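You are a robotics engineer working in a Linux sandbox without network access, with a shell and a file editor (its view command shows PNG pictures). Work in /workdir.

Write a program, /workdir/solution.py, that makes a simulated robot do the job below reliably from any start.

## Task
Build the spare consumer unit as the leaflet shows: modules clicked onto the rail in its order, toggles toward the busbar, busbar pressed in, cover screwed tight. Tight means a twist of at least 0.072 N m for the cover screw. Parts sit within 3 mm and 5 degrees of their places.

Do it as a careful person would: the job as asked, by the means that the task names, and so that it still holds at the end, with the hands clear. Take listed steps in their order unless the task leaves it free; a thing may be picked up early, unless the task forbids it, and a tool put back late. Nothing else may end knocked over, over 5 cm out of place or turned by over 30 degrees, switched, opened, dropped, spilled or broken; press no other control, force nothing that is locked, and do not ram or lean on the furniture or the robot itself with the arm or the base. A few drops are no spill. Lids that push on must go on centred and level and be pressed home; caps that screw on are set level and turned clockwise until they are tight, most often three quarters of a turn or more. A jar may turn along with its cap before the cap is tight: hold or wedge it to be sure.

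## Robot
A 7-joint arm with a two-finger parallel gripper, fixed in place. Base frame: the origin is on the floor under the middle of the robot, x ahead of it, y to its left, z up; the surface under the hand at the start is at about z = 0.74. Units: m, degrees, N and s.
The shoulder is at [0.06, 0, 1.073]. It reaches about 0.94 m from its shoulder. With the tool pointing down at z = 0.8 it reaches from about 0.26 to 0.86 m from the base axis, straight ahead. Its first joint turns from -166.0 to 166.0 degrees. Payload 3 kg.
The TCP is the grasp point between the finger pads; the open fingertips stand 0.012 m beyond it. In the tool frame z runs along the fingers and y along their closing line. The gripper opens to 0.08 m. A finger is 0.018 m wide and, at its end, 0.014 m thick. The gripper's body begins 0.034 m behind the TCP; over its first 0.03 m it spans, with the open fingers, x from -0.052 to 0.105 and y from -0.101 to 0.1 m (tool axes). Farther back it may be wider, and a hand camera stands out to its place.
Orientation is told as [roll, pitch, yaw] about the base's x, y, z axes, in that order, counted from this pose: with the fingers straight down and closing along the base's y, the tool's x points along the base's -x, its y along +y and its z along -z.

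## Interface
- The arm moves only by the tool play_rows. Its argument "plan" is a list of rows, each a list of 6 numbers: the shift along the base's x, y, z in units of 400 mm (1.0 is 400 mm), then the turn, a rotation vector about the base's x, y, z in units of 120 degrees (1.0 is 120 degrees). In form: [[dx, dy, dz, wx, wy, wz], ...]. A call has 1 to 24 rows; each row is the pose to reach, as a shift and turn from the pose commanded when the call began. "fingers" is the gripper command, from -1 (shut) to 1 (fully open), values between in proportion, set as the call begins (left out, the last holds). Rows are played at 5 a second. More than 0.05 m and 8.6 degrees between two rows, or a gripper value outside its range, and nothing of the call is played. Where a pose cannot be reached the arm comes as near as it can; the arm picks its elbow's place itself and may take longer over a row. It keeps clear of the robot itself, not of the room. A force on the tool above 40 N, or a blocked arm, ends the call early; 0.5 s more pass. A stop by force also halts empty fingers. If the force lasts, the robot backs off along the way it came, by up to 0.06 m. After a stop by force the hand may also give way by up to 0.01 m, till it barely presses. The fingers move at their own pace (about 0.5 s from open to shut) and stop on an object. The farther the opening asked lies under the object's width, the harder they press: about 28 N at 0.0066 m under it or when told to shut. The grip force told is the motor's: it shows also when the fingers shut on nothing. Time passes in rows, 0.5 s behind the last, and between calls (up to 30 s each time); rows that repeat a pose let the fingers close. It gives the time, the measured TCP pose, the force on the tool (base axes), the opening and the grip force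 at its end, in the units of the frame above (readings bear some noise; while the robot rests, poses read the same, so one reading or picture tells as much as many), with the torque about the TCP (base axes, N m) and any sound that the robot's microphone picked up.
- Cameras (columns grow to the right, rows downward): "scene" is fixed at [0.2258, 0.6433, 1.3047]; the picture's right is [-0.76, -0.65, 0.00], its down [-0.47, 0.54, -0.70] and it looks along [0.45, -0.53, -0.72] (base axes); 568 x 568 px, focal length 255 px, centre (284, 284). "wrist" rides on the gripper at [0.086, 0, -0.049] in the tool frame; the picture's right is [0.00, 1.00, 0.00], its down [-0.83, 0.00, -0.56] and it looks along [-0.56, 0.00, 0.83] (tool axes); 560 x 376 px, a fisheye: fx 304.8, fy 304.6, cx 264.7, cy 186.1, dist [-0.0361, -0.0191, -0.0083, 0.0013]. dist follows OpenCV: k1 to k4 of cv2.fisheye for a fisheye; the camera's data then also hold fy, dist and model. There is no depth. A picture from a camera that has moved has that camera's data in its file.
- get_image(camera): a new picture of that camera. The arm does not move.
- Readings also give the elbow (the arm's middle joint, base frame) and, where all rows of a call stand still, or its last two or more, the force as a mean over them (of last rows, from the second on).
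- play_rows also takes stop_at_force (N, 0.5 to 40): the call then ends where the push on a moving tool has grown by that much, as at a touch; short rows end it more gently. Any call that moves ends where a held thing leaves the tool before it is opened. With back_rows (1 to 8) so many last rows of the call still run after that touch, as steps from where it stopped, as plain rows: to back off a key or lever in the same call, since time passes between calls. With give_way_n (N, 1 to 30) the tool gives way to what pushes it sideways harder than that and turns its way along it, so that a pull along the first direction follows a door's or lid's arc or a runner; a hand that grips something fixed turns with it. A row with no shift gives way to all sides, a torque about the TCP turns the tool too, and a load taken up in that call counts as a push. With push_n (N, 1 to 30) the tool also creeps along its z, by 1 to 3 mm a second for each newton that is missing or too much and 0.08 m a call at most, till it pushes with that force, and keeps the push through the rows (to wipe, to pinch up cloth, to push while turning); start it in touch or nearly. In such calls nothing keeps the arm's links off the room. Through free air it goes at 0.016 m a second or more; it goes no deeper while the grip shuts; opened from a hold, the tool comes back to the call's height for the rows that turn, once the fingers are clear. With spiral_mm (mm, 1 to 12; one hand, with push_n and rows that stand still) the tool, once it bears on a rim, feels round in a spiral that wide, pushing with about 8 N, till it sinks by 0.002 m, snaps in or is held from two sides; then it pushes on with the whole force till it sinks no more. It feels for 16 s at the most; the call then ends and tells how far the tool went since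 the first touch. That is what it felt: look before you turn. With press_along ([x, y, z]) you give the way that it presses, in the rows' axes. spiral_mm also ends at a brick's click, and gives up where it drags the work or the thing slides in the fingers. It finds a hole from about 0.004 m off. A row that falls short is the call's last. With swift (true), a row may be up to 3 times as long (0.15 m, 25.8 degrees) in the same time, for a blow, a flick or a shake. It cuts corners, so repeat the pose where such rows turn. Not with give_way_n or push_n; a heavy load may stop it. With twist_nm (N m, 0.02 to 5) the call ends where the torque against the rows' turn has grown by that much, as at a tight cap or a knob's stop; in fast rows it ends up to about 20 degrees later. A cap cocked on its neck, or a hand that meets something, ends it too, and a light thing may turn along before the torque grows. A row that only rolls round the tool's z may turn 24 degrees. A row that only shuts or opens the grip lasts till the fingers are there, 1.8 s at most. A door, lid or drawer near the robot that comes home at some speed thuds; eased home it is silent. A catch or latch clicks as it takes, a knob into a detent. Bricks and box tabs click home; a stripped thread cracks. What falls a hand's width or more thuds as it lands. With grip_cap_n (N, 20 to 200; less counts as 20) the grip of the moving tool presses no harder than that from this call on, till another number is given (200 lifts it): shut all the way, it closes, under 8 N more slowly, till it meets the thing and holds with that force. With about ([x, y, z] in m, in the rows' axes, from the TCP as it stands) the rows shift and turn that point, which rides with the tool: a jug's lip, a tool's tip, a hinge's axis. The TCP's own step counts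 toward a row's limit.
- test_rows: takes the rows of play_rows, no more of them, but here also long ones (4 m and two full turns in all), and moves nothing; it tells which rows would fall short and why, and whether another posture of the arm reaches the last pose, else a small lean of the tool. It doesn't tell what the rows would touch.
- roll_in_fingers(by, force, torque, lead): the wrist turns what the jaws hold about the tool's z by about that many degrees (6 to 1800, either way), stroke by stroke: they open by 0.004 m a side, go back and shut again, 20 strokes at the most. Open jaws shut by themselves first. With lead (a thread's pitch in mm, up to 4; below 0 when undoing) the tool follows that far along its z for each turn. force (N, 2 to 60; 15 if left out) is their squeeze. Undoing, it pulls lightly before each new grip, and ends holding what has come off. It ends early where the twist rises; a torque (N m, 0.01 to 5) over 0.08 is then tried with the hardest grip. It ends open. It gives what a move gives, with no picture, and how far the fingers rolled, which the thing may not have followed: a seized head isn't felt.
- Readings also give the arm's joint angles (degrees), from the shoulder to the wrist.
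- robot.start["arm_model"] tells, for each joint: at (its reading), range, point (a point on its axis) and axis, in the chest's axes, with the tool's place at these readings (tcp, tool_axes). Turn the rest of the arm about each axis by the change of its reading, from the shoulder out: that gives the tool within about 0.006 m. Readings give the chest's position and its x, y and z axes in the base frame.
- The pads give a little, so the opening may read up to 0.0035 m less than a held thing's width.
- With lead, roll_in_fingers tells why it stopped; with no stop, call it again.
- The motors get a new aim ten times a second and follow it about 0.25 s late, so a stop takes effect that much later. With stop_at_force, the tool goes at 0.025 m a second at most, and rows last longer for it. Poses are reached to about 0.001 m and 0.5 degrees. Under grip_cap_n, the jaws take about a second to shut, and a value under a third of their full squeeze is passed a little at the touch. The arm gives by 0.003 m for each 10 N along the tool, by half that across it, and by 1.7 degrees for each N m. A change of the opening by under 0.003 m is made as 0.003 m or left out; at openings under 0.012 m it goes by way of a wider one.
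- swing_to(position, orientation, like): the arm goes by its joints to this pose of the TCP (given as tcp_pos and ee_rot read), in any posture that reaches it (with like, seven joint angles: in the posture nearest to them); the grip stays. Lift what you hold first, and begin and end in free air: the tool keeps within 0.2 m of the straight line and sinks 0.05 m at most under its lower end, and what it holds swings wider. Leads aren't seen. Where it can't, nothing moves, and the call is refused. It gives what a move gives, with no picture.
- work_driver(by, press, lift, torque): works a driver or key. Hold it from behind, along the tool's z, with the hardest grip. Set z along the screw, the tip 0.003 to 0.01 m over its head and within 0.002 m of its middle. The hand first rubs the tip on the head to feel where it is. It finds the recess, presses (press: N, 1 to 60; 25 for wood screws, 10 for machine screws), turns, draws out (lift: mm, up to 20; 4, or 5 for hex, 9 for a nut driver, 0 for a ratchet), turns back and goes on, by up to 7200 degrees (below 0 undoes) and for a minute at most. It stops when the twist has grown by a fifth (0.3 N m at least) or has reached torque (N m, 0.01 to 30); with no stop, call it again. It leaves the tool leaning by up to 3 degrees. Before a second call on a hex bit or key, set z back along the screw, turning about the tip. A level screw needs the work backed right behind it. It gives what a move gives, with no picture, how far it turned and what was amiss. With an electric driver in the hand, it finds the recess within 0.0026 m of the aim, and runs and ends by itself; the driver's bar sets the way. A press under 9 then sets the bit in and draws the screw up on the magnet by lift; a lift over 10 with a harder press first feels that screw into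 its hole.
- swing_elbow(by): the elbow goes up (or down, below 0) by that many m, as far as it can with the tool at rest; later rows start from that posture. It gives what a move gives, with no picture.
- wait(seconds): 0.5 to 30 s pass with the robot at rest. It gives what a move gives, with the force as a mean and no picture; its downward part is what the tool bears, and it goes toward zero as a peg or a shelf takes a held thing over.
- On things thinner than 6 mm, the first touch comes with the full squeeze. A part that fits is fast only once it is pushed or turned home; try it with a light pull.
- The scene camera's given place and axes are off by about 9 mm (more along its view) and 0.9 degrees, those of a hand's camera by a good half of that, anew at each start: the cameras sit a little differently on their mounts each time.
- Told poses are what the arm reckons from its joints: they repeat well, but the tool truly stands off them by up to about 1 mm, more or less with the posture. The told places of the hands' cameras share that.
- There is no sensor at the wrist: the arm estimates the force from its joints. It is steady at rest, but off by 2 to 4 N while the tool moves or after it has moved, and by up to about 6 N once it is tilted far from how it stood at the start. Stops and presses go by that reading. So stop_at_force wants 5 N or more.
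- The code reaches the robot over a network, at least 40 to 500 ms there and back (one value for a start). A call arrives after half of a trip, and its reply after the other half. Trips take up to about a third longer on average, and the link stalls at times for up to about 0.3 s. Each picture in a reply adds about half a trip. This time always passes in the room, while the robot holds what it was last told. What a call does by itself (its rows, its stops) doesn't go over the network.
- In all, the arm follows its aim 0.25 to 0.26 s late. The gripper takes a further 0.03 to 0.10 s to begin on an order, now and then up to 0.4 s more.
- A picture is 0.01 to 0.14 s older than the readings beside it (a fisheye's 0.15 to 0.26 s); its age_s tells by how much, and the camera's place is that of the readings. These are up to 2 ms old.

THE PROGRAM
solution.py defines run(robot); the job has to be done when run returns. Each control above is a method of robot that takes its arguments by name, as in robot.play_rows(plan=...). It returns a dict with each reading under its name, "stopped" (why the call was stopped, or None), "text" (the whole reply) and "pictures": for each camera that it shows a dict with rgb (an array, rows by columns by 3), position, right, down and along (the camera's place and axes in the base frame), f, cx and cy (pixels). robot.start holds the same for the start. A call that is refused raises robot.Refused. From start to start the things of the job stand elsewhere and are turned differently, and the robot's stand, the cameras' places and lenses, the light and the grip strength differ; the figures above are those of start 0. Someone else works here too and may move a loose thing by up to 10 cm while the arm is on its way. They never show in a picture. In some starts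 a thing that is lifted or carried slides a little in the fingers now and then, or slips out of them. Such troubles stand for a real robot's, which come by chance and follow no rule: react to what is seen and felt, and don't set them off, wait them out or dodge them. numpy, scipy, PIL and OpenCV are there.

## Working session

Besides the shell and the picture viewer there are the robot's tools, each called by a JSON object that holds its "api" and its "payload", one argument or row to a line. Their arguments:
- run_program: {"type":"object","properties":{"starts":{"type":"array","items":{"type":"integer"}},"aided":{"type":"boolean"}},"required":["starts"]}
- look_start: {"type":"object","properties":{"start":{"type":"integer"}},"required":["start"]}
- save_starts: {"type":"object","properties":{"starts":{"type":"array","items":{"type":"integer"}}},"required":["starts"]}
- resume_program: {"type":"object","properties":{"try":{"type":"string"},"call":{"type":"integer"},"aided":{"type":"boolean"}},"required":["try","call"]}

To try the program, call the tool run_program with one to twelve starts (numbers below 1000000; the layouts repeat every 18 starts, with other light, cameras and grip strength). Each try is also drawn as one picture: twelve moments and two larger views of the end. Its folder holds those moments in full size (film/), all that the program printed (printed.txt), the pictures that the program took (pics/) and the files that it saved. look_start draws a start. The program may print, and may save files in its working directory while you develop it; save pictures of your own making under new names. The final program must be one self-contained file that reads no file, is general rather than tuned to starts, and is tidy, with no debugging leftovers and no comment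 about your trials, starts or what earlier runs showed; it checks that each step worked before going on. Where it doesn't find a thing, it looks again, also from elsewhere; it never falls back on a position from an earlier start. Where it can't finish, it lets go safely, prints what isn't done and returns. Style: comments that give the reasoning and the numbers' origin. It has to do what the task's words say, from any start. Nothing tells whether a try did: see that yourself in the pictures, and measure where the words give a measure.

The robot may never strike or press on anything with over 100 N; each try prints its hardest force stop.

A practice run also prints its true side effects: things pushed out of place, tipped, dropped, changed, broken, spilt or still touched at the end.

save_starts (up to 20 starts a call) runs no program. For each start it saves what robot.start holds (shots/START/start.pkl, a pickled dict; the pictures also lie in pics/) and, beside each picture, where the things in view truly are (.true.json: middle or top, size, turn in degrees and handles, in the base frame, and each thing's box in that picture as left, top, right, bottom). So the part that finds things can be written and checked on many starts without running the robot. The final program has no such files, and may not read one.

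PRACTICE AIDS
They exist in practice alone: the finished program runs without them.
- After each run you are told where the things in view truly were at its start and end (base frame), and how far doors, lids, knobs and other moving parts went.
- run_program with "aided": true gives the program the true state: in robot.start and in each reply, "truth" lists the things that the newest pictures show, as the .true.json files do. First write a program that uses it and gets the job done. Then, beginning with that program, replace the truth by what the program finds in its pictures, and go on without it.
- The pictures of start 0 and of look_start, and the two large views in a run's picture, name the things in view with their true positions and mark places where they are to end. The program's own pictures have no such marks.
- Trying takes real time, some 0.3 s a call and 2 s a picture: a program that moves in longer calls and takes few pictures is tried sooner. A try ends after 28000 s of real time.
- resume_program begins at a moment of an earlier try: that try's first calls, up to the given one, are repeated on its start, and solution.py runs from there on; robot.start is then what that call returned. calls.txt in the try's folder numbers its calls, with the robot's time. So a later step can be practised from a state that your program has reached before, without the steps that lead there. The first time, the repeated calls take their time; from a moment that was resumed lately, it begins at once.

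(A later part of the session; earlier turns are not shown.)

```bash
cd /workdir; ls; cat build.sh; wc -l src/*.py; ls runs | tail -20; cat dev/hooks.py
```

```text
build.sh
data
dev
lg
o
pics
runs
shots
solution.py
src
src_034
src_036
src_038
src_040
src_041
src_old1
start0
#!/bin/bash
cd /workdir; cat src/[a-z]_*.py "$@" > solution.py; python3 -c "import ast;ast.parse(open('solution.py').read())"
   319 src/a_geom.py
   192 src/b_arm.py
   266 src/c_sight.py
   447 src/d_find.py
   423 src/e_plan.py
   363 src/f_bench.py
   284 src/g_hand.py
   188 src/h_driver.py
   278 src/i_job.py
    11 src/j_run.py
  2771 total
041_start51
041_start64
041_start67
042_start72
042_start74
042_start77
042_start81
042_start83
042_start84
042_start89
043_start74
044_start73
044_start75
044_start79
044_start80
044_start86
044_start88
044_start92
045_start92
046_start92


# ---- development hooks
import pickle, time, sys
_count = [0]
_B = [None]
def _saving_snap(self):
    _B[0] = self
    r = self.arm.listen(self.arm.robot.get_image(camera="wrist")); picture = r["pictures"]["wrist"]
    if r.get('heard'): log('heard in get_image', r['heard'])
    _count[0] += 1
    p = {k: v for k, v in picture.items() if k != 'rgb'}
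    p['jpg'] = cv2.imencode('.jpg', np.asarray(picture['rgb']), [cv2.IMWRITE_JPEG_QUALITY, 98, cv2.IMWRITE_JPEG_SAMPLING_FACTOR, cv2.IMWRITE_JPEG_SAMPLING_FACTOR_444])[1]
    pickle.dump(dict(pic=p, tool=self.arm.pose, opening=self.arm.opening, mount=self.mount.error, white=self.mount.white, base=self.base.pose,
                     clock=self.arm.reply['clock'], leaflet=self.leaflet.pose, board=self.board.pose,
                     held=self.held and (self.loose + self.screws).index(self.held), in_hand=self.in_hand,
                     things=[(t.name, t.pose, t.mounted) for t in self.loose + self.screws]), open(f'v{_count[0]:03d}.pkl', 'wb'))
    view = View(picture, self.arm.pose, self.arm.opening, self.mount); view.number = _count[0]
    return view
Bench.snap = _saving_snap
_logf = open('log.txt', 'w')
def log(*a):
    b = _B[0]
    print(f"[{b.arm.reply['clock']:.0f}s v{_count[0]}]" if b else '', *a, file=_logf, flush=True)
def tell(p, shape=None):
    if p is None: return 'none'
    l = inverse(_B[0].frame) @ p; m = (carry(l, shape.middle) if shape else l[:3, 3]) * 1000
    return f"({m[0]:.1f},{m[1]:.1f},{m[2]:.1f}) up{np.round(l[2,:3],2).tolist()} yaw{bearing(l[:3,0] if abs(l[2,0])<.7 else l[:3,1]):.1f}"
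def telltool(p):
    t = inverse(_B[0].frame) @ p
    return f"({t[0,3]*1e3:.1f},{t[1,3]*1e3:.1f},{t[2,3]*1e3:.1f}) y{wrap(tool_yaw(t)):.0f} p{np.degrees(np.arcsin(t[2,0])):.0f}"
def wrapf(owner, name, after):
    f = getattr(owner, name) if owner else globals()[name]
    def g(*a, **k):
        try: r = f(*a, **k)
        except Trouble as e:
            log(name, 'TROUBLE', e); raise
        try: after(r, *a, **{n: v for n, v in k.items() if n != 'spare'})
        except Exception as e: log('HOOK', name, repr(e))
        return r
    setattr(owner, name, g) if owner else globals().__setitem__(name, g)
def _mv(m, *a):
    log('move', m.part.name, tell(m.start, m.part.shape), telltool(m.start @ m.grip.tool), '->', tell(m.goal, m.part.shape), telltool(m.goal @ m.grip.tool), f'w{m.grip.width*1e3:.0f} cost {m.cost:.1f}', 'FINAL' * m.final)
wrapf(None, 'next_move', _mv)
wrapf(None, 'find', lambda r, t, *a: log('find', t.name, round(r[0], 2), tell(r[1], t.shape)))
_measure = measure
def measure(t, views, *a):
    r = _measure(t, views, *a)
    if len(views) <= 3 and (len(views) >= 2 or r < 0.3) and sys._getframe(1).f_code.co_name != 'rolled_fits': log('  measure', t.name, len(views), round(r, 2), tell(t.pose, t.shape))
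    return r
wrapf(Bench, 'review', lambda r, *a: r and log('gone', [t.name for t in r]))
wrapf(Hand, 'take', lambda r, h, *a: log('take', r, 'w', h.arm.opening))
wrapf(Hand, 'feel', lambda r, h, *a, **k: log('  feel', r, tell(h.held_pose) if h.bench.held else telltool(h.arm.pose), 'F', h.arm.force))
_inspect = Hand.inspect
def _ins(h, *a, **k):
    old = h.bench.in_hand
    try: return _inspect(h, *a, **k)
    finally:
        d = h.bench.in_hand @ inverse(old)
        log('inspect', np.round(d[:3, 3] * 1e3, 1), np.round(np.degrees(rotation_between(old, h.bench.in_hand)), 1))
Hand.inspect = _ins
def _play(r, arm, *a, **k):
    extra = [l for l in arm.reply['text'].split('\n') if not l.startswith(('clock','tcp_pos','ee_rot','force:','ft_torque','gripper_width','finger_force','joint','elbow','chest','mean force')) and 'as much as was asked' not in l and not l.startswith('stops so far')]
    if extra: log('    !', ' / '.join(extra)[:300], 'F', arm.force, 'w', arm.opening, 'q', arm.reply['joint angles'] if 'snap' not in extra[0] else '')
wrapf(Arm, 'play', _play)
wrapf(Arm, 'lift_elbow', _play)
wrapf(Arm, 'move', lambda *a, **k: None)
wrapf(Hand, 'sighting', lambda r, h, *g: r is not None and log('  sighting', np.round((r @ inverse(h.bench.in_hand))[:3, 3] * 1e3, 1), np.round(np.degrees(rotation_between(h.bench.in_hand, r)), 1)))
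wrapf(Hand, 'press', lambda r, h, *a: log('  press', r, tell(h.held_pose) if h.bench.held else telltool(h.arm.pose), 'F', h.arm.force))
def resume(robot, run, n):
    """state of an earlier try at its picture n"""
    start = robot.start
    robot.start = {**pickle.load(open(f"/workdir/shots/{int(run.split('start')[1]) % 18}/start.pkl", 'rb'))}
    arm = Arm(robot); b = Bench(arm); robot.start = start; arm._note(start); arm.aim = arm.pose
    d = pickle.load(open(f'/workdir/runs/{run}/v{n:03d}.pkl', 'rb'))
    b.mount.error = d['mount']; b.mount.white = d['white']; b.base.pose = d['base']; b.board.pose = d.get('board', d['base']); b.leaflet.pose = d['leaflet']
    for t, (nm, p, m) in zip(b.loose + b.screws, d['things']): t.pose, t.mounted = p, m
    _B[0] = b
    return arm, b, Hand(b)
def _reaches(self, goals):
    try: t = self.robot.test_rows(plan=self._rows(goals))["text"]
    except self.robot.Refused as e: t = 'refused ' + str(e)
    if 'every row is in reach' not in t: log('    test', telltool(goals[-1]), t[:200].replace('\n', ' / '), np.round(self.reply['joint angles']).tolist())
    return 'every row is in reach' in t
Arm.reaches = _reaches
wrapf(Hand, 'free', lambda *a: log('freed'))
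wrapf(Bench, 'travel', lambda r, b, *a: (abs(b.arm.reply['joint angles'][4]) > 90 or abs(b.arm.reply['joint angles'][2]) > 60) and log('    posture', np.round(b.arm.reply['joint angles']).tolist()))
for _n in ('mount_module', 'mount_busbar', 'mount_cover', 'set_screw'): wrapf(Job, _n, lambda r, j, *a, n=_n: log('DONE', n, *[t.name for t in a], 'catches', j.arm.catches))
for _n in ('rescue', 'check_catches'): wrapf(Job, _n, lambda *a: None)
wrapf(CloseUps, 'screw', lambda r, c: log('  screw', len(c.patches), round(r[0], 2), tell(r[1], SCREW)))
wrapf(Bench, 'align', lambda r, b, v: log('  align', tell(b.base.pose)))
wrapf(Hand, 'touch', lambda r, *a: log('  touch', round(r * 1e3, 1)))
wrapf(Hand, 'lower_to', lambda r, h, p, g: log('  lowered', tell(p.pose, p.shape), telltool(h.arm.pose)))
_height = Job.height
def _h(j):
    r = _height(j)
    if j.bench.held.shape is SCREW: log('    tip', (carry(inverse(j.bench.base.pose) @ j.hand.held_pose, (0, 0, -.018)) * 1e3).round(1), j.arm.force, j.arm.opening)
    return r
Job.height = _h
wrapf(None, 'find_tip', lambda r, *a: log('  tip', round(r[0], 2), (r[1] * 1e3).round(1)))
wrapf(Screwdriver, 'land', lambda r, s, screw, *a: log('  land', r, 'expected', round((screw.pose[2,3]-s.level-RECESS) * 1e3, 2), 'is', round(s.height() * 1e3, 2), (np.array(a)*1e3).round(1)))
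def _roll(r, s, angles, **k):
    if angles[-1]: log('    roll', round(angles[-1]), r, 'h', round(s.height() * 1e3, 2), 'T', s.arm.reply['ft_torque'][2], 'F', s.arm.force[2], 'w', s.arm.opening, 'q7', s.arm.reply['joint angles'][6], 'lag', round(wrap(tool_yaw(s.arm.pose) - tool_yaw(s.arm.aim)), 1))
wrapf(Screwdriver, 'roll', _roll)
for _n in ('take', 'put_back', 'tighten', 'pivot'): wrapf(Screwdriver, _n, lambda r, s, *a, n=_n: log('DONE driver', n, s.arm.opening, telltool(s.arm.pose)))
wrapf(Screwdriver, 'gauge', lambda *a: None)
wrapf(Screwdriver, 'withdraw', lambda *a: None)
wrapf(Job, 'recover', lambda *a: None)
wrapf(Job, 'return_driver', lambda r, j: log('DONE return', tell(j.bench.driver.pose, DRIVER), 'home', tell(j.bench.driver.home, DRIVER)))
import traceback
_build = Job.build
def _b(j):
    try: _build(j)
    except Exception:
        log(traceback.format_exc()); raise
    finally: print('clock', round(j.arm.reply['clock']), 'cpu', round(time.process_time()), 'heard', dict(j.arm.heard))
Job.build = _b
wrapf(Job, 'peck', lambda r, j, *a: log('  peck', r.round(1), a[1]))
wrapf(Job, 'insert', lambda *a: None)
wrapf(None, 'find_tumbled', lambda r, t, *a: log('tumbled', t.name, round(r[0], 2), tell(r[1], t.shape)))
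_note0 = Arm._note
def _capped(arm, reply):
    if reply['clock'] > CAP[0]: CAP[0] += 100; raise RuntimeError('dev time cap')
    return _note0(arm, reply)
CAP = [3300]
Arm._note = _capped
wrapf(Job, 'mount_next', lambda *a: None)
wrapf(Hand, "topple", lambda r, h, b: r and log("toppled", tell(b.pose, BUSBAR)))
```

```bash
cd /workdir; cp -r src src_046; ./build.sh dev/hooks.py; cat src/a_geom.py
```

```text
"""Builds the spare consumer unit: nine modules, the busbar, the cover and its two screws.

The parts are known by their shapes. The hand camera finds each one, the shape's edges are
fitted to the pictures, and every grip is planned against all the shapes found so far.

Lengths are in metres unless a table says mm. Poses are 4x4 matrices in the robot's base
frame. The "board frame" stands on the board under the middle of the unit, with x toward
the terminal strips, y to the left along the rail and z up.
"""
import collections
import contextlib
import functools
import itertools

import cv2
import numpy as np
from scipy.optimize import least_squares, minimize
from scipy.spatial.transform import Rotation

MM = 0.001
X, Y, Z = np.eye(3)


class Trouble(Exception):
    """A step went wrong in a way that a fresh look and another go may mend."""


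class Lost(Exception):
    """A part is nowhere on the bench."""


class NoWay(Trouble):
    """The arm can't get to a pose; it hasn't moved."""


# ---------------------------------------------------------------------------- poses

def pose(at=(0, 0, 0), rotation=None):
    result = np.eye(4)
    result[:3, 3] = at
    if rotation is not None:
        result[:3, :3] = rotation
    return result


def shift(x=0.0, y=0.0, z=0.0):
    return pose((x, y, z))


def turn(axis, degrees):
    return pose(rotation=cv2.Rodrigues(np.radians(degrees) * np.asarray(axis, float))[0])


def inverse(m):
    return pose(-m[:3, :3].T @ m[:3, 3], m[:3, :3].T)


def carry(m, points):
    """Points of the frame m, told in the frame that m is told in."""
    return np.asarray(points) @ m[:3, :3].T + m[:3, 3]


def unit(v):
    return v / np.maximum(np.linalg.norm(v, axis=-1, keepdims=True), 1e-12)


def rotation_between(a, b):
    """The rotation vector (radians, base axes) that turns pose a into pose b."""
    return Rotation.from_matrix(b[:3, :3] @ a[:3, :3].T).as_rotvec()


def gap(a, b):
    """How far two poses are apart: (metres, degrees)."""
    return np.linalg.norm(a[:3, 3] - b[:3, 3]), np.degrees(np.linalg.norm(rotation_between(a, b)))


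def nudged(m, step, pivot):
    """m shifted by step[:3] and turned by the rotation vector step[3:] about a point."""
    rotation = cv2.Rodrigues(np.array(step[3:], float))[0]
    return pose(pivot + step[:3] - rotation @ pivot, rotation) @ m


def blend(a, b, part):
    step = np.r_[b[:3, 3] - a[:3, 3], rotation_between(a, b)]
    return nudged(a, step * part, a[:3, 3])


def bearing(v):
    return np.degrees(np.arctan2(v[1], v[0]))


def wrap(degrees):
    return (degrees + 180) % 360 - 180


FINGERS_DOWN = np.diag([-1.0, 1.0, -1.0, 1.0])


def tool_pose(at, yaw, pitch=0.0):
    """A positive pitch lifts the camera's side of the hand; the closing line stays level."""
    return pose(at) @ turn(Z, yaw) @ turn(Y, pitch) @ FINGERS_DOWN


def tool_yaw(m):
    return bearing(m[:3, 1]) - 90


def unrolled(m):
    """The pose of a thing that is round about its z, rolled so that its x is level."""
    return pose(m[:3, 3]) @ turn(Z, bearing(m[:3, 2]) + 90) @ turn(X, np.degrees(np.arccos(np.clip(m[2, 2], -1, 1))))


# ---------------------------------------------------------------------------- shapes

class Shape:
    """A solid of boxes (x0, x1, y0, y1, z0, z1, paint) and of cylinders along z
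    (x, y, radius, z0, z1, paint), with drilled holes (x, y, radius, z). All in mm.
    It can rest on level ground when turned about its x by any of the angles in rests."""

    def __init__(self, boxes=(), cylinders=(), holes=(), step=2.5, rests=(0,)):
        self.rests = [turn(X, angle) for angle in rests]
        self.boxes = np.sort(np.array([b[:6] for b in boxes], float).reshape(-1, 3, 2), 2) * MM
        self.cylinders = np.array([c[:5] for c in cylinders], float).reshape(-1, 5) * MM
        self.holes = np.array(holes, float).reshape(-1, 4) * MM
        self.paints = np.array([part[-1] for part in (*boxes, *cylinders)] + ["air"])
        self.step, self.round = step * MM, not boxes
        round_hulls = [[[x - r, x + r], [y - r, y + r], [z0, z1]]
                       for x, y, r, z0, z1 in self.cylinders]
        self.slices = self.hulls = np.concatenate([self.boxes, np.reshape(round_hulls, (-1, 3, 2))])
        self.low, self.high = self.hulls[:, :, 0].min(0), self.hulls[:, :, 1].max(0)
        self.middle = (self.low + self.high) / 2
        self.radius = np.linalg.norm(self.high - self.middle)
        self.edges, self.tangents = self._edges()
        self.skin, self.normals, self.skin_paints = self._skin()

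    def _spread(self, low, high, step=None):
        count = max(1, int((high - low) / (step or self.step)))
        return low + (np.arange(count) + 0.5) / count * (high - low)

    def _ring(self, radius):
        angles = self._spread(0, 2 * np.pi, min(0.5, self.step / radius))
        return np.stack([np.cos(angles), np.sin(angles), 0 * angles], 1)

    def _distances(self, points):
        """Signed distance of each point to each part."""
        p = points[:, None]
        over = np.maximum(self.boxes[:, :, 0] - p, p - self.boxes[:, :, 1])
        x, y, radius, z0, z1 = self.cylinders.T
        round_over = np.stack([np.hypot(p[..., 0] - x, p[..., 1] - y) - radius,
                               np.maximum(z0 - p[..., 2], p[..., 2] - z1)], 2)
        return np.hstack([np.linalg.norm(np.maximum(o, 0), axis=2) + np.minimum(o.max(2), 0)
                          for o in (over, round_over)])

    def distance(self, points):
        return self._distances(points).min(1)

    def paint_at(self, points):
        inside = self._distances(points) <= 0
        return self.paints[np.c_[inside, np.ones(len(points), bool)].argmax(1)]

    def _edges(self):
        """Points on the creases and paint borders, with the direction of each."""
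        rows = []  # point, and the two directions across its edge
        for box, k in itertools.product(self.boxes, range(3)):
            i, j = (k + 1) % 3, (k + 2) % 3
            for a, b, c in itertools.product(box[i], box[j], self._spread(*box[k])):
                rows.append((np.roll([c, a, b], k), np.eye(3)[i], np.eye(3)[j]))
        for x, y, radius, z0, z1 in self.cylinders:
            # Probed 2 mm to each side, the small steps that stand for a taper are no edges.
            rows += [(e * radius + (x, y, z), 20 * e, Z) for z in (z0, z1) for e in self._ring(radius)]
        p, a, b = np.array(rows).transpose(1, 0, 2)
        around = np.stack([self.paint_at(p + 0.1 * MM * (s * a + t * b))
                           for s in (1, -1) for t in (1, -1)], 1)
        air = (around == "air").sum(1)
        kinds = np.array([len(set(row)) for row in around])
        real = (air % 2 == 1) | ((air == 2) & (kinds == 3))
        points, tangents = [p[real]], [unit(np.cross(a, b))[real]]
        for x, y, radius, z in self.holes:
            points.append(self._ring(radius) * radius + (x, y, z))
            tangents.append(np.cross(Z, self._ring(radius)))
        return np.vstack(points), np.vstack(tangents)

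    def _skin(self):
        """Points on the faces, with their normals and paints."""
        rows = []
        for box, k, side in itertools.product(self.boxes, range(3), (0, 1)):
            across = [self._spread(*box[(k + n) % 3], 2 * self.step) for n in (1, 2)]
            rows += [(np.roll([box[k, side], a, b], k), np.eye(3)[k] * (2 * side - 1))
                     for a, b in itertools.product(*across)]
        for x, y, radius, z0, z1 in self.cylinders:
            rows += [(e * radius + (x, y, z), e) for e in self._ring(radius)[::2]
                     for z in self._spread(z0, z1, 2 * self.step)]
            rows += [((x, y, z0), -Z), ((x, y, z1), Z)]
        p, n = np.array(rows).transpose(1, 0, 2)
        bare = self.distance(p + 0.1 * MM * n) > 0
        return p[bare], n[bare], self.paint_at(p[bare] - 0.1 * MM * n[bare])

    def outline(self, eye):
        """The edges, and the contours that the cylinders show to an eye at this place."""
        points, tangents = [self.edges], [self.tangents]
        for x, y, radius, z0, z1 in self.cylinders:
            toward = eye[:2] - (x, y)
            half = np.arccos(min(1.0, radius / np.linalg.norm(toward)))
            z = self._spread(z0, z1)
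            for angle in np.arctan2(toward[1], toward[0]) + np.array([half, -half]):
                side = np.array([np.cos(angle), np.sin(angle), 0]) * radius * 1.005 + (x, y, 0)
                points.append(side + z[:, None] * Z)
                tangents.append(np.tile(Z, (len(z), 1)))
        return np.vstack(points), np.vstack(tangents)

    def depth(self, eye, rays):
        """How far each ray from the eye runs before it meets the solid."""
        if len(rays) > 4000:  # in parts, to spare memory
            return np.concatenate([self.depth(eye, part) for part in np.array_split(rays, len(rays) // 2000)])
        rays = np.where(np.abs(rays) < 1e-9, 1e-9, rays)
        a, b = ((self.hulls[:, :, side] - eye) / rays[:, None] for side in (0, 1))
        near, far = np.minimum(a, b).max(2), np.maximum(a, b).min(2)
        if len(self.cylinders):
            off = eye[:2] - self.cylinders[:, :2]
            qa, qb = (rays[:, :2] ** 2).sum(1)[:, None], rays[:, :2] @ off.T
            root = np.sqrt(np.maximum(qb ** 2 - qa * ((off ** 2).sum(1) - self.cylinders[:, 2] ** 2), 0))
            first = len(self.boxes)
            near[:, first:] = np.maximum(near[:, first:], (-qb - root) / qa)
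            far[:, first:] = np.minimum(far[:, first:], (-qb + root) / qa)
        return np.where((near < far) & (near > 0), near, np.inf).min(1)


# The parts' sizes in mm, as measured on the parts themselves.
BOTH = (1, -1)
PITCH = 18 * MM          # of the modules on the rail; a module is 0.5 mm narrower
SEAT = 6.5 * MM          # a clicked module's foot over the board: rail 11.5 less notch 5
POST_Y = 113 * MM        # the threaded posts, and the cover's holes
POST_TOP = 69 * MM
COVER_TOP = 36.7 * MM    # over the cover's skirt; the plate is 3 mm thick
PLATE = 72 * MM          # the cover's top face once it rests on the posts
CORNER = np.array([-169.8, -167.7, 6]) * MM  # between the board and the end of the screws' block
BENCH = -12 * MM         # the board's thickness

BASE = Shape(
    boxes=[(-75, 75, -128, 128, 0, 3.9, "white")]
    + [(72 * s, 75 * s, -128, 128, 3.9, 41.8, "white") for s in BOTH]
    + [(-72, 72, 125 * s, 128 * s, 3.9, 41.8, "white") for s in BOTH]
    + [(-17, 17, -103, 103, 3.9, 11.3, "steel")]
    + [(-13.8, 13.8, 99.6 * s, 103 * s, 11.3, 21.3, "grey") for s in BOTH]
    + [(54.3, 66.2, 12.2 * s, 95.7 * s, 3.9, 24.6, "green" if s > 0 else "blue") for s in BOTH]
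    + [(56, 64, 14 * s, 93.8 * s, 24.6, 32.2, "brass") for s in BOTH],
    cylinders=[(0, 113 * s, 5.95, 3.9, 68.9, "steel") for s in BOTH]
    + [(64 * s, 117 * t, 3.9, 3.9, 68, "steel") for s in BOTH for t in BOTH],
    holes=[(0, 113 * s, 2.6, 68.9) for s in BOTH], step=3.5)

# The board, with its two yellow rims, the busbar's slotted rest and the screws' block.
BOARD = Shape(
    boxes=[(-197.8, 97.8, -430, 430, -12, 0, "board")]
    + [(-197.8, 97.8, 422.8 * s, 430 * s, 0, 7, "yellow") for s in BOTH]
    + [(-150 + 1.6 * s, -150 + 11.9 * s, -49.8, 49.8, 0, 11.8, "wood") for s in BOTH]
    + [(-181.8, -157.8, -250.1, -170.2, 0, 15.7, "wood")],
    holes=[(-169.8, y, 2.75, 15.7) for y in (-233, -187.2)], step=5)

BENCH_TOP = (-0.248, 0.37, -0.6, 0.6)  # x and y, in the board frame

# An A3 sheet that leans back; in thin slices, its slope shows in a map of heights.
LEAFLET = Shape([(0, 3, -210, 210, 0, 297, "white")], step=6)
LEAFLET.slices = np.array([[(0, 3), (-210, 210), (z, z + 2)] for z in range(0, 297, 2)]) * MM
LEAFLET.rests = [shift(z=5 * MM) @ turn(Y, 30)]

COVER = Shape(
    boxes=[(23 * s, 78.3 * s, -131.4, 131.4, 33.7, 36.7, "white") for s in BOTH]
    + [(-23, 23, 99.5 * s, 131.4 * s, 33.7, 36.7, "white") for s in BOTH]
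    + [(75.5 * s, 78.3 * s, -131.4, 131.4, 0, 33.7, "white") for s in BOTH]
    + [(-75.5, 75.5, 128.5 * s, 131.4 * s, 0, 33.7, "white") for s in BOTH]
    + [(40.3 * s, 51.7 * s, -44.5, 44.5, 36.7, 51.4, "grey") for s in BOTH],
    holes=[(0, 113 * s, 2.85, 36.7) for s in BOTH], step=3.5)

BUSBAR = Shape(
    boxes=[(-4.2, 4.2, -69.8, 69.8, 8.8, 16.8, "orange"), (-4.2, 4.2, -13.9, 13.9, 16.8, 25.8, "orange")]
    + [(-0.8, 0.8, y - 3, y + 3, 0, 8.8, "copper") for y in range(-63, 64, 18)], step=1.5)
BUSBAR.rests = [turn(Y, 90)]

# The screw's origin is the top of its head, the driver's is its tip; z runs to head and butt.
SCREW = Shape(cylinders=[(0, 0, 4.3, -4, 0, "steel"), (0, 0, 2.35, -18, -4, "steel")], step=1, rests=(81,))
SCREW_RINGS = np.array([(r * np.cos(a), r * np.sin(a), z) for r, z in ((4, 0), (4.4, -4.2), (2.5, -4), (2.3, -18.2))
                        for a in np.radians(range(0, 360, 24))]) * MM
DRIVER = Shape(cylinders=[(0, 0, *section) for section in (
    (2.5, 1, 104, "steel"), (11.5, 104, 106, "orange"), (12.7, 106, 128, "orange"), (13.2, 128, 134, "black"),
    (14.3, 134, 143, "black"), (15.4, 143, 160, "black"), (16, 160, 189, "black"), (15.8, 189, 195, "orange"),
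    (14.4, 195, 199, "orange"), (12.5, 199, 202, "orange"), (10.6, 202, 204, "orange"))], step=2, rests=(87,))


def module_shape(units, nose, toggle):
    """A module on its foot, x along its length; slot and toggle are at the end toward -x."""
    half = 9 * units - 0.27
    boxes = [(18 * s, 42 * s, -half, half, 0, 5.2, "white") for s in BOTH]
    boxes += [(-42, 42, -half, half, 5.2, 33, "white"), (-42, -37, -half, half, 33, 44.1, "white"),
              (-34, 42, -half, half, 33, 44.1, "white"), (-22.4, 22.4, -half, half, 44.1, 68, nose)]
    if toggle:
        boxes.append((-15.3, -9.5, 2.7 - half, half - 2.7, 68, 75.3, toggle))
    return Shape(boxes, step=2, rests=(0, 90, -90))


class Thing:
    """A shape and where it is; the pose is None until it has been found."""

    def __init__(self, name, shape, where=None):
        self.name, self.shape, self.pose = name, shape, where

    def placed(self, where):
        return Thing(self.name, self.shape, where)

    @property
    def middle(self):
        return carry(self.pose, self.shape.middle)

    def distance(self, points):
        return self.shape.distance(carry(inverse(self.pose), points))

    def depth(self, eye, rays):
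        return self.shape.depth(carry(inverse(self.pose), eye), rays @ self.pose[:3, :3])
```

```bash
cd /workdir; cat src/c_sight.py; cat src/h_driver.py
```

```text
# ---------------------------------------------------------------------------- pictures

def disc(size):
    return cv2.getStructuringElement(cv2.MORPH_ELLIPSE, (size, size))


def hand_shape(opening):
    """The fingers and the hand's body as the camera sees them, a little oversize (tool frame)."""
    half = opening / MM / 2
    return [(-10.5, 10.5, s * (half - 1), s * (half + 15), -8, 10.5) for s in BOTH] \
        + [(-12, 12, s * (half + 5), s * (half + 30), -40, -6) for s in BOTH] \
        + [(-34, 34, -104, 104, -104, -34)]


class Boxes(Shape):
    """Bare boxes (mm) that only hide things or stand in the way."""

    def __init__(self, boxes):
        self.boxes = self.hulls = np.sort(np.reshape(boxes, (-1, 3, 2)), 2) * MM
        self.cylinders = np.zeros((0, 5))
        self.low, self.high = self.hulls[:, :, 0].min(0), self.hulls[:, :, 1].max(0)
        self.middle = (self.low + self.high) / 2
        self.radius = np.linalg.norm(self.high - self.middle)


# The paints' log(red / green) and log(blue / green) once the picture is balanced on white.
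CHROMAS = {"ground": [(0.08, -0.13), (0.13, -0.27), (0.2, -0.4)], "plain": [(0.01, -0.01), (-0.03, 0.05)],
           "blue": [(-0.4, 0.5)], "green": [(-0.55, -0.38)], "red": [(0.9, -0.1)],
           "orange": [(0.48, -0.55)], "yellow": [(0.16, -1.0)]}


def paint_maps(rgb, white):
    """For each paint, how likely each pixel is to show it. Shade changes brightness by a
    factor of two, so that counts only for telling white, grey and black apart."""
    log = np.log((rgb + 4) / np.float32(white + 4))
    u, v, bright = log[..., 0] - log[..., 1], log[..., 2] - log[..., 1], log.max(2)
    maps = {}
    for paint, centres in CHROMAS.items():
        spreads = [0.045 + 0.2 * max(0, float(np.hypot(*c)) - 0.2) for c in centres]
        maps[paint] = sum(np.exp(-0.5 * ((u - a) ** 2 + (v - b) ** 2) / s ** 2) / s ** 2
                          for (a, b), s in zip(centres, spreads))
    total = sum(maps.values()) + 0.01
    maps = {paint: like / total for paint, like in maps.items()}

    def above(level):
        return np.clip((bright - level) / 0.4 + 0.5, 0, 1)

    plain = maps["steel"] = maps.pop("plain")
    maps["white"] = plain * above(-1.0)
    maps["grey"] = plain * above(-1.6) * (1 - above(0.0))
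    # Right under a lamp, black is only darker than what surrounds it, and orange, with its red
    # clipped, looks the same as wood.
    hollow = np.clip((cv2.morphologyEx(bright, cv2.MORPH_BLACKHAT, disc(15)) - 0.25) / 0.4, 0, 1)
    maps["black"] = np.maximum.reduce([plain * (1 - above(-0.7)), 1 - above(-1.3), hollow])
    maps["orange"] = np.maximum(maps["orange"], 0.45 * ((rgb[..., 0] > 248) & (v < -0.33)))
    return maps


class Mount:
    """What is learnt of the hand camera: how it truly sits, as a correction to its told
    place (camera frame), and how it renders white."""

    def __init__(self):
        self.error, self.white = np.zeros(6), None

    @property
    def pose(self):
        return nudged(np.eye(4), self.error, np.zeros(3))


class View:
    """One picture of the hand camera, with all that is needed to measure in it."""

    def __init__(self, picture, tool, opening, mount):
        axes = np.transpose([picture[k] for k in ("right", "down", "along")])
        self.told = pose(picture["position"], Rotation.from_matrix(axes).as_matrix())
        self.mount, self.tool = mount, tool
        self.hand = Thing("hand", Boxes(hand_shape(opening)), tool)
        self.focus = np.array([picture["f"], picture["fy"]])
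        self.centre = np.array([picture["cx"], picture["cy"]])
        self.lens = np.r_[np.array(picture["dist"])[::-1], 1.0]
        self.rgb = cv2.GaussianBlur(np.float32(picture["rgb"]), (0, 0), 0.7)
        # In 64ths of a grey level for each pixel; small types keep many views light.
        self.slopes = [np.int16(8 * cv2.Sobel(self.rgb, cv2.CV_32F, *d)) for d in ((1, 0), (0, 1))]

    @property
    def pose(self):
        return self.told @ self.mount.pose

    def paints(self):
        white = self.mount.white
        if white is None:  # the unit, its cover or the leaflet is then the brightest thing
            pixels = self.rgb[self.rgb.max(2) < 248]
            white = np.median(pixels[pixels[:, 2] >= np.percentile(pixels[:, 2], 96)], 0)
        return {paint: np.uint8(255 * like) for paint, like in paint_maps(self.rgb, white).items()}

    def paint(self, paint, pixels):
        return self.sample(self.paints[paint], pixels) / np.float32(255)

    def tone(self, on_white):
        """A measure in which steel is some 0.2 lower than the ground that it lies on: on the
        warm wood the ratio of red to blue, on white the brightness."""
        log = np.log(self.rgb + 4)
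        return 0.5 * log[..., 1] if on_white else log[..., 0] - log[..., 2]

    def distances(self, paint):
        """For each pixel, how many pixels away the paint shows."""
        return np.minimum(cv2.distanceTransform(np.uint8(self.paints[paint] < 100), cv2.DIST_L2, 5), 1000)

    def project(self, points):
        """Pixels of points in the base frame (cv2.fisheye's model)."""
        p = carry(inverse(self.pose), points)
        off_axis = np.hypot(p[..., 0], p[..., 1]) + 1e-12
        angle = np.minimum(np.arctan2(off_axis, p[..., 2]), 1.15)
        return p[..., :2] * (angle * np.polyval(self.lens, angle ** 2) / off_axis)[..., None] \
            * self.focus + self.centre

    def rays(self, pixels):
        flat = (np.asarray(pixels) - self.centre) / self.focus
        bent = np.linalg.norm(flat, axis=-1, keepdims=True)
        angle = bent
        for _ in range(6):
            angle = np.minimum(bent / np.polyval(self.lens, angle ** 2), 1.15)
        return np.concatenate([unit(flat) * np.sin(angle), np.cos(angle)], -1) @ self.pose[:3, :3].T

    def on_level(self, pixels, height):
        eye, rays = self.pose[:3, 3], self.rays(pixels)
        return eye + rays * ((height - eye[2]) / np.minimum(rays[..., 2:], -0.05))

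    def sees(self, points, things=()):
        """Which points are in the picture's usable part and hidden by none of the things."""
        camera = self.pose
        eye = camera[:3, 3]
        ranges = np.linalg.norm(points - eye, axis=1)
        rays = (points - eye) / ranges[:, None]
        pixels = self.project(points)
        # The lens's image circle ends a little beyond 52 degrees off its axis.
        seen = (rays @ camera[:3, 2] > 0.615) & (pixels > 3).all(1) \
            & (pixels < np.array(self.rgb.shape[1::-1]) - 4).all(1)
        for thing in (self.hand, *things):
            toward = thing.middle - eye
            along = np.clip(rays @ toward, 0, ranges)
            near = seen & (np.linalg.norm(rays * along[:, None] - toward, axis=1) < thing.shape.radius)
            if near.any():
                seen[near] = thing.depth(eye, rays[near]) > ranges[near] - 0.4 * MM
        return seen

    def sample(self, image, pixels):
        flat = np.float32(pixels).reshape(-1, 2)
        if not len(flat):
            return np.zeros(pixels.shape[:-1] + image.shape[2:], np.float32)
        padded = np.resize(flat, (-(-len(flat) // 1024), 1024, 2))  # remap limits each side's length
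        values = cv2.remap(image, padded, None, cv2.INTER_LINEAR, borderMode=cv2.BORDER_REPLICATE)
        return values.reshape(-1, *image.shape[2:])[:len(flat)].reshape(*pixels.shape[:-1], *image.shape[2:])

    def outline(self, thing, others):
        """The thing's edge points that this picture shows: points, pixels and pixel normals."""
        points, tangents = thing.shape.outline(carry(inverse(thing.pose), self.pose[:3, 3]))
        points, tangents = carry(thing.pose, points), tangents @ thing.pose[:3, :3].T
        seen = self.sees(points, (thing, *others))
        points, pixels = points[seen], self.project(points[seen])
        along = unit(self.project(points + 0.1 * MM * tangents[seen]) - pixels)
        return points, pixels, along[:, ::-1] * (1, -1)

    def faces(self, thing, others):
        """Points on the thing's faces that the picture shows well, and their paints."""
        points = carry(thing.pose, thing.shape.skin)
        facing = (unit(self.pose[:3, 3] - points) * (thing.shape.normals @ thing.pose[:3, :3].T)).sum(1) > 0.4
        facing[facing] = self.sees(points[facing], (thing, *others))
        return points[facing], thing.shape.skin_paints[facing]

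    def contrast(self, pixels, normals):
        """The colour's slope across each normal; zero where the slope runs another way."""
        gx, gy = (self.sample(slope, pixels) / np.float32(64) for slope in self.slopes)
        nx, ny = normals[..., :1], normals[..., 1:]
        across = np.sqrt(((gx * nx + gy * ny) ** 2).mean(-1))
        along = np.sqrt(((gy * nx - gx * ny) ** 2).mean(-1))
        return np.where(along < 0.7 * across, across, 0)

    def fresh_edges(self, things):
        """The edges that none of the things accounts for, each as the cosine and sine of twice
        its normal's angle. In that form, crossing edges and grain cancel when they are blurred."""
        gx, gy = (slope / np.float32(64) for slope in self.slopes)
        doubled = np.stack([(gx * gx - gy * gy).mean(2), (2 * gx * gy).mean(2)], 2)
        strength = np.clip((np.sqrt(np.linalg.norm(doubled, axis=2)) - 1) / 4, 0, 1)
        for thing in things:
            _, pixels, normals = self.outline(thing, [t for t in things if t is not thing])
            along = 3 * normals[:, ::-1] * (1, -1)
            cv2.polylines(strength, np.int32(np.stack([pixels - along, pixels + along], 1) + 0.5), False, 0, 3)
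        return unit(doubled) * strength[..., None]

    def nearest_edges(self, pixels, normals, reach):
        """For each point, the pixels along its normal to the likeliest edge, and a weight."""
        offsets = np.arange(-reach - 0.7, reach + 0.71, 0.7)
        profile = self.contrast(pixels[:, None] + offsets[:, None] * normals[:, None], normals[:, None])
        left, peak, right = profile[:, :-2], profile[:, 1:-1], profile[:, 2:]
        # The pictures' grain makes slopes of up to about 1.5 grey levels a pixel.
        merit = np.sqrt(peak) * np.exp(-1.5 * (offsets[1:-1] / reach) ** 2) \
            * ((peak >= left) & (peak > right) & (peak > 1.5))
        best = (np.arange(len(pixels)), merit.argmax(1))
        a, b, c = left[best], peak[best], right[best]
        fraction = np.where(a * c > 0, 0.5 * (a - c) / np.minimum(a - 2 * b + c, -1e-6), 0)
        return offsets[1:-1][best[1]] + 0.7 * fraction, np.minimum(b / 8, 1) * (merit[best] > 0)


# How far a fit may move a thing at a time: x, y, z, then the turns about them (radians).
FREE = np.array([0.005, 0.005, 0.005, 0.1, 0.1, 0.1])
LEVEL = np.array([0.005, 0.005, 0.005, 1e-6, 1e-6, 0.1])
RESTING = np.array([0.005, 0.005, 1e-6, 1e-6, 1e-6, 0.1])
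# The hand camera is off its told place by about 5 mm and half a degree.
MOUNT_SPREAD = np.array([0.005] * 3 + [0.01] * 3)


def fit(things, views, others=(), reaches=(5, 3, 2, 1.5), give=FREE, axes=np.eye(3), mount=None):
    """Moves the things as one, and the camera's mount if given, until their edges lie on
    those of the pictures; reaches are the pixels within which each round seeks an edge, and
    give is told along the axes. Gives the share of the edges in sight that were found."""
    for reach in reaches:
        pivot = things[0].middle
        rows, misses, weights = [np.zeros((0, 12))], [np.zeros(0)], [np.zeros(0)]
        for view, thing in itertools.product(views, things):
            points, pixels, normals = view.outline(thing, [t for t in (*things, *others) if t is not thing])
            if len(points) < 3:
                continue
            miss, weight = view.nearest_edges(pixels, normals, reach)
            slope = np.stack([((view.project(points + 1e-5 * e) - pixels) * normals).sum(1) / 1e-5
                              for e in np.eye(3)], 1)
            camera = view.pose
            rows.append(np.hstack([slope @ axes, np.cross(points - pivot, slope) @ axes, -slope @ camera[:3, :3],
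                                   -np.cross(points - camera[:3, 3], slope) @ camera[:3, :3]]))
            misses.append(miss)
            weights.append(weight)
        rows, misses, weights = np.vstack(rows), np.concatenate(misses), np.concatenate(weights)
        if np.count_nonzero(weights) < 10:
            return 0.0
        prior = np.r_[give, MOUNT_SPREAD if mount else np.full(6, 1e-9)] ** -2.0
        pull = prior * np.r_[np.zeros(6), mount.error if mount else np.zeros(6)]
        step = np.zeros(12)
        for k in range(8):  # Cauchy weights, narrowing from the reach to 0.4 pixels
            w = weights / (1 + ((misses - rows @ step) / max(0.4, reach / (1 + k))) ** 2)
            step = np.linalg.solve(rows.T @ (rows * w[:, None]) + np.diag(prior), rows.T @ (w * misses) - pull)
        for thing in things:
            thing.pose = nudged(thing.pose, np.r_[axes @ step[:3], axes @ step[3:6]], pivot)
        if mount:
            mount.error = mount.error + step[6:]
    return float(np.mean((weights > 0) & (np.abs(misses - rows @ step) < 0.8)))


def slide(thing, views, others, shifts):
    """Shifts the thing by whichever of the shifts lays its edges on the most contrast."""
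    merit = np.zeros(len(shifts))
    for view in views:
        points, _, normals = view.outline(thing, others)
        if len(points):
            every = 1 + len(points) // 300
            pixels = view.project(points[::every] + shifts[:, None])
            merit += np.minimum(view.contrast(pixels, normals[::every]), 8).sum(1) * every
    thing.pose = pose(shifts[merit.argmax()]) @ thing.pose


def grid(reach, step, a=X, b=Y):
    line = np.arange(-round(reach / step), round(reach / step) + 1) * step
    return (line[:, None, None] * a + line[:, None] * b).reshape(-1, 3)




# ---------------------------------------------------------------------------- the screwdriver

LEAD = 0.8 * MM    # of the M5 thread
STROKE = 270       # degrees: the most of the cross's quarter turns that the last joint has room for
RECESS = 2.8 * MM  # how far the tip sinks into a screw's head


def find_tip(view, guess):
    """The driver's tip in the tool's frame, at the guess's length: where a dark rod with a
    round end stands out from the white cover. Gives (merit, tip); a true one has over 0.2."""
    angles = np.radians(np.r_[np.arange(-90, 91, 15), [-90, 90] * 4])
    outward = np.stack([np.cos(angles), np.sin(angles), 0 * angles], 1) * MM
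    back = np.r_[[4.5] * 13, np.repeat((8, 12, 16, 20), 2)][:, None] * MM * Z
    tips = guess + grid(0.012, 0.0003)
    inside, outside = (np.log(view.sample(view.rgb, view.project(carry(view.tool, tips[:, None] - back + r * outward)))
                              .mean(-1) + 4) for r in (1.8, 3.8))
    merit = (outside - inside).mean(1)
    return merit.max(), tips[merit.argmax()]


class Screwdriver:
    """Takes the driver, stands it in line with the tool and works it stroke by stroke."""

    def __init__(self, hand):
        self.hand, self.bench, self.arm = hand, hand.bench, hand.arm
        self.part, self.in_use = self.bench.driver, False

    @property
    def tip(self):
        """In the tool's frame."""
        return self.bench.in_hand[:3, 3]

    @property
    def level(self):
        return self.bench.base.pose[2, 3] + PLATE

    def hold(self, tip):
        """Notes where the tip is; from there the driver runs through the TCP."""
        self.bench.in_hand = pose(tip) @ turn(Y, np.degrees(np.arctan2(tip[0], tip[2]))) @ turn(X, 180)

    def pivot(self, tip, axis):
        """Swings the driver about a point for its tip until it lies along an axis. The tool
        keeps its orientation, so the round handle turns between the pads, which takes 2 N."""
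        arm, start, length = self.arm, self.hand.held_pose[:3, 2], np.linalg.norm(self.tip)
        stopped = arm.play([pose(tip + length * unit(start + (axis - start) * part), arm.aim[:3, :3])
                            for part in (*np.linspace(0, 1, 21), 1, 1)])
        arm.aim = arm.pose
        self.hold(carry(inverse(arm.pose), tip))
        self.hand.check_hold()
        if stopped:
            raise Trouble("the driver doesn't swing between the fingers")

    def take(self):
        """The driver lies flat and can't be taken from behind. So it is taken aslant, and its
        shank is then pushed upright against the end of the screws' block."""
        hand, bench, arm = self.hand, self.bench, self.arm
        hand.fetch(self.part)
        self.in_use, tool = True, hand.tool_for(bench.frame @ self.part.place)
        bench.travel(shift(z=0.04) @ tool)
        if hand.feel(tool, step=0.005):
            raise Trouble("the driver met something on its way to the block")
        arm.move(tool)
        self.pivot(bench.at(*CORNER), Z)
        arm.move(pose(0.01 * bench.frame[:3, 1] + 0.025 * Z) @ arm.aim, step=0.02)
        # The block is nearer to the bench's edge than the driver is long, and upright it would topple
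        # if it slipped. So it stays low until it is at the unit's end, well inside the edge.
        with contextlib.suppress(NoWay):
            bench.travel(pose(carry(bench.base.pose, (-0.02, -0.175, 0.03)) - hand.held_pose[:3, 3]) @ arm.aim)

    def put_back(self):
        """Stands the tip on its old place, or as near as there is room, and swings the handle down."""
        hand, bench, part, grip = self.hand, self.bench, self.part, self.hand.move.grip
        planner, home = Planner(self.arm.joints, part, bench.things(), bench.frame), part.placed(part.home)
        places = [nudged(home.pose, np.r_[x, y, 0, 0, 0, angle], home.middle)
                  for x, y in spots(0.03, 0.03, 0.01) for angle in (0, -0.2, 0.2)] + planner.free_places()
        places = [spun for place in places for spun in part.spun(place)]
        away = [np.linalg.norm(carry(place, DRIVER.skin) - carry(home.pose, DRIVER.skin), axis=1).mean() for place in places]
        costs = planner.costs(places, [grip])[:, 0] + 200 * np.array(away)
        place = places[np.where(planner.relief.clearance(places, DRIVER.skin, 2) > -3 * MM, costs, np.inf).argmin()]
        tool = pose(place[:3, 3], (place @ grip.tool)[:3, :3]) @ pose(-self.tip)
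        bench.travel(shift(z=0.025) @ tool)
        hand.feel(shift(z=-0.025) @ tool, step=0.003)
        tip = hand.held_pose[:3, 3]
        self.pivot(tip, unit(carry(place, np.linalg.norm(self.tip) * Z) + 0.004 * Z - tip))
        hand.feel(shift(z=-0.008) @ self.arm.aim, step=0.002)
        self.in_use = False
        hand.let_go()
        part.pose = place

    def is_home(self):
        """The task allows 5 cm and 30 degrees; this allows 4 cm and 25."""
        part, home = self.part, self.part.placed(self.part.home)
        return part.pose is not None and self.bench.held is not part \
            and np.linalg.norm(part.middle - home.middle) < 0.04 and part.pose[:3, 2] @ home.pose[:3, 2] > 0.91

    def tool(self, screw, height, x=0.0, y=0.0):
        """The tool's pose at the start of a stroke, with the tip at a height over the cover
        and off the screw by x and y. The last joint is then half a stroke from its middle."""
        tip = carry(self.bench.base.pose, (x, screw.place[1, 3] + y, 0)) * (1, 1, 0) + (self.level + height) * Z
        roll = self.arm.joints.limits[6].mean() - STROKE / 2
        return tool_pose(tip, bearing(tip - self.arm.joints.points[0]) - roll) @ pose(-self.tip)

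    def height(self):
        """How high over the cover the tip is."""
        return self.hand.held_pose[2, 3] - self.level

    def gauge(self, screw):
        """Measures on the bare cover beside a screw where the tip is: its length by touch and
        the rest in a picture, which also shows where the unit stands."""
        hand, bench, arm = self.hand, self.bench, self.arm
        spot = (-0.042, -0.008 * np.sign(screw.place[1, 3]))
        bench.travel(self.tool(screw, 0.025, *spot))
        if not hand.feel(self.tool(screw, -0.012, *spot), step=0.002):
            raise Trouble("the driver's tip doesn't meet the cover")
        self.hold(self.tip + self.height() * Z)
        arm.move(self.tool(screw, 0.008, *spot))
        view = bench.snap()
        merit, tip = find_tip(view, self.tip * Z)
        if merit < 0.15 or tip[2] > 0.184:  # 8 mm more, and the pads leave the handle
            raise Trouble("the driver has slid in the fingers")
        self.hold(tip)
        bench.align(view)
        hand.rise(0.012)

    def land(self, screw, x=0.0, y=0.0):
        """Sets the tip down on the screw; tells whether it is in the recess. Until their
        crosses line up it stands 1.3 mm higher than the recess's floor."""
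        arm, floor = self.arm, screw.pose[2, 3] - RECESS - self.level
        over = self.tool(screw, floor + RECESS + 0.005, x, y)
        arm.move(pose((*over[:2, 3], max(over[2, 3], arm.aim[2, 3])), over[:3, :3]), over, step=0.02)
        miss = carry(over, self.tip) - carry(arm.pose, self.tip)
        touched = self.hand.feel(pose(miss - (RECESS + 0.009) * Z) @ arm.pose, step=0.002)
        return touched and abs(self.height() - floor) < 2.1 * MM

    def roll(self, angles, **options):
        """Presses on with about 6 N and turns clockwise about the tip, following the thread."""
        arm = self.arm
        start = pose((*arm.aim[:2, 3], arm.pose[2, 3] - 0.0025), arm.aim[:3, :3])
        stopped = arm.play([start @ pose(self.tip) @ turn(Z, angle) @ pose(angle / 360 * LEAD * Z - self.tip)
                            for angle in angles], **options)
        self.hand.check_hold()
        return stopped

    def withdraw(self, height):
        """A tip that still bears on the recess's flanks sticks in it and would lift the unit,
        so it first turns back, by less than the play between them."""
        arm = self.arm
        arm.play([arm.aim @ pose(self.tip) @ turn(Z, -10) @ pose(-self.tip)])
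        arm.aim = arm.pose
        arm.move(shift(z=height) @ arm.aim, step=0.003)

    def snug(self):
        """A stroke in steps, with the twist read at rest; tells whether it has risen. The task asks
        for 0.072 N m and single readings scatter by as much, so two in a row must be far above that."""
        twists = [self.arm.reply["ft_torque"][2]] * 2
        for _ in range(STROKE // 8):
            self.roll([8])
            twists.append(self.arm.reply["ft_torque"][2])
            grown = np.array(twists[-2:]) - np.median(twists[:-2])
            if grown.min() > 0.18 and grown.mean() > 0.27 or grown[-1] > 0.6:
                return True
        return False

    def tighten(self, screw):
        """Nine strokes bring the head down on the cover, where the tip is 1 mm over it."""
        hand, arm = self.hand, self.arm
        self.gauge(screw)
        slowly = False
        for _ in range(16):
            if not self.land(screw):  # the driver may have slid in the fingers
                hand.rise(0.015)
                self.gauge(screw)
                if not any(self.land(screw, *spot * MM) for spot in spots(2.5, 2.5, 1.7)):
                    raise Trouble("the driver doesn't find the screw's recess")
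            self.roll([0, 0])
            if slowly or screw.pose[2, 3] - self.level < RECESS + 2 * MM:
                slowly, screw.tight = False, self.snug() and self.height() < 2.5 * MM
            else:
                slowly = bool(self.roll(np.linspace(0, STROKE, 24), twist_nm=0.4))
            screw.pose = shift(z=self.level + self.height() + RECESS - screw.pose[2, 3]) @ screw.pose
            self.withdraw(0.008)
            if screw.tight:
                return hand.rise(0.02)
            back = arm.reply["joint angles"][6] - arm.joints.limits[6].mean() + STROKE / 2
            arm.play([arm.aim @ turn(Z, -angle) for angle in np.linspace(0, back, 16)[1:]])
        raise Trouble("the screw doesn't get tight")
```

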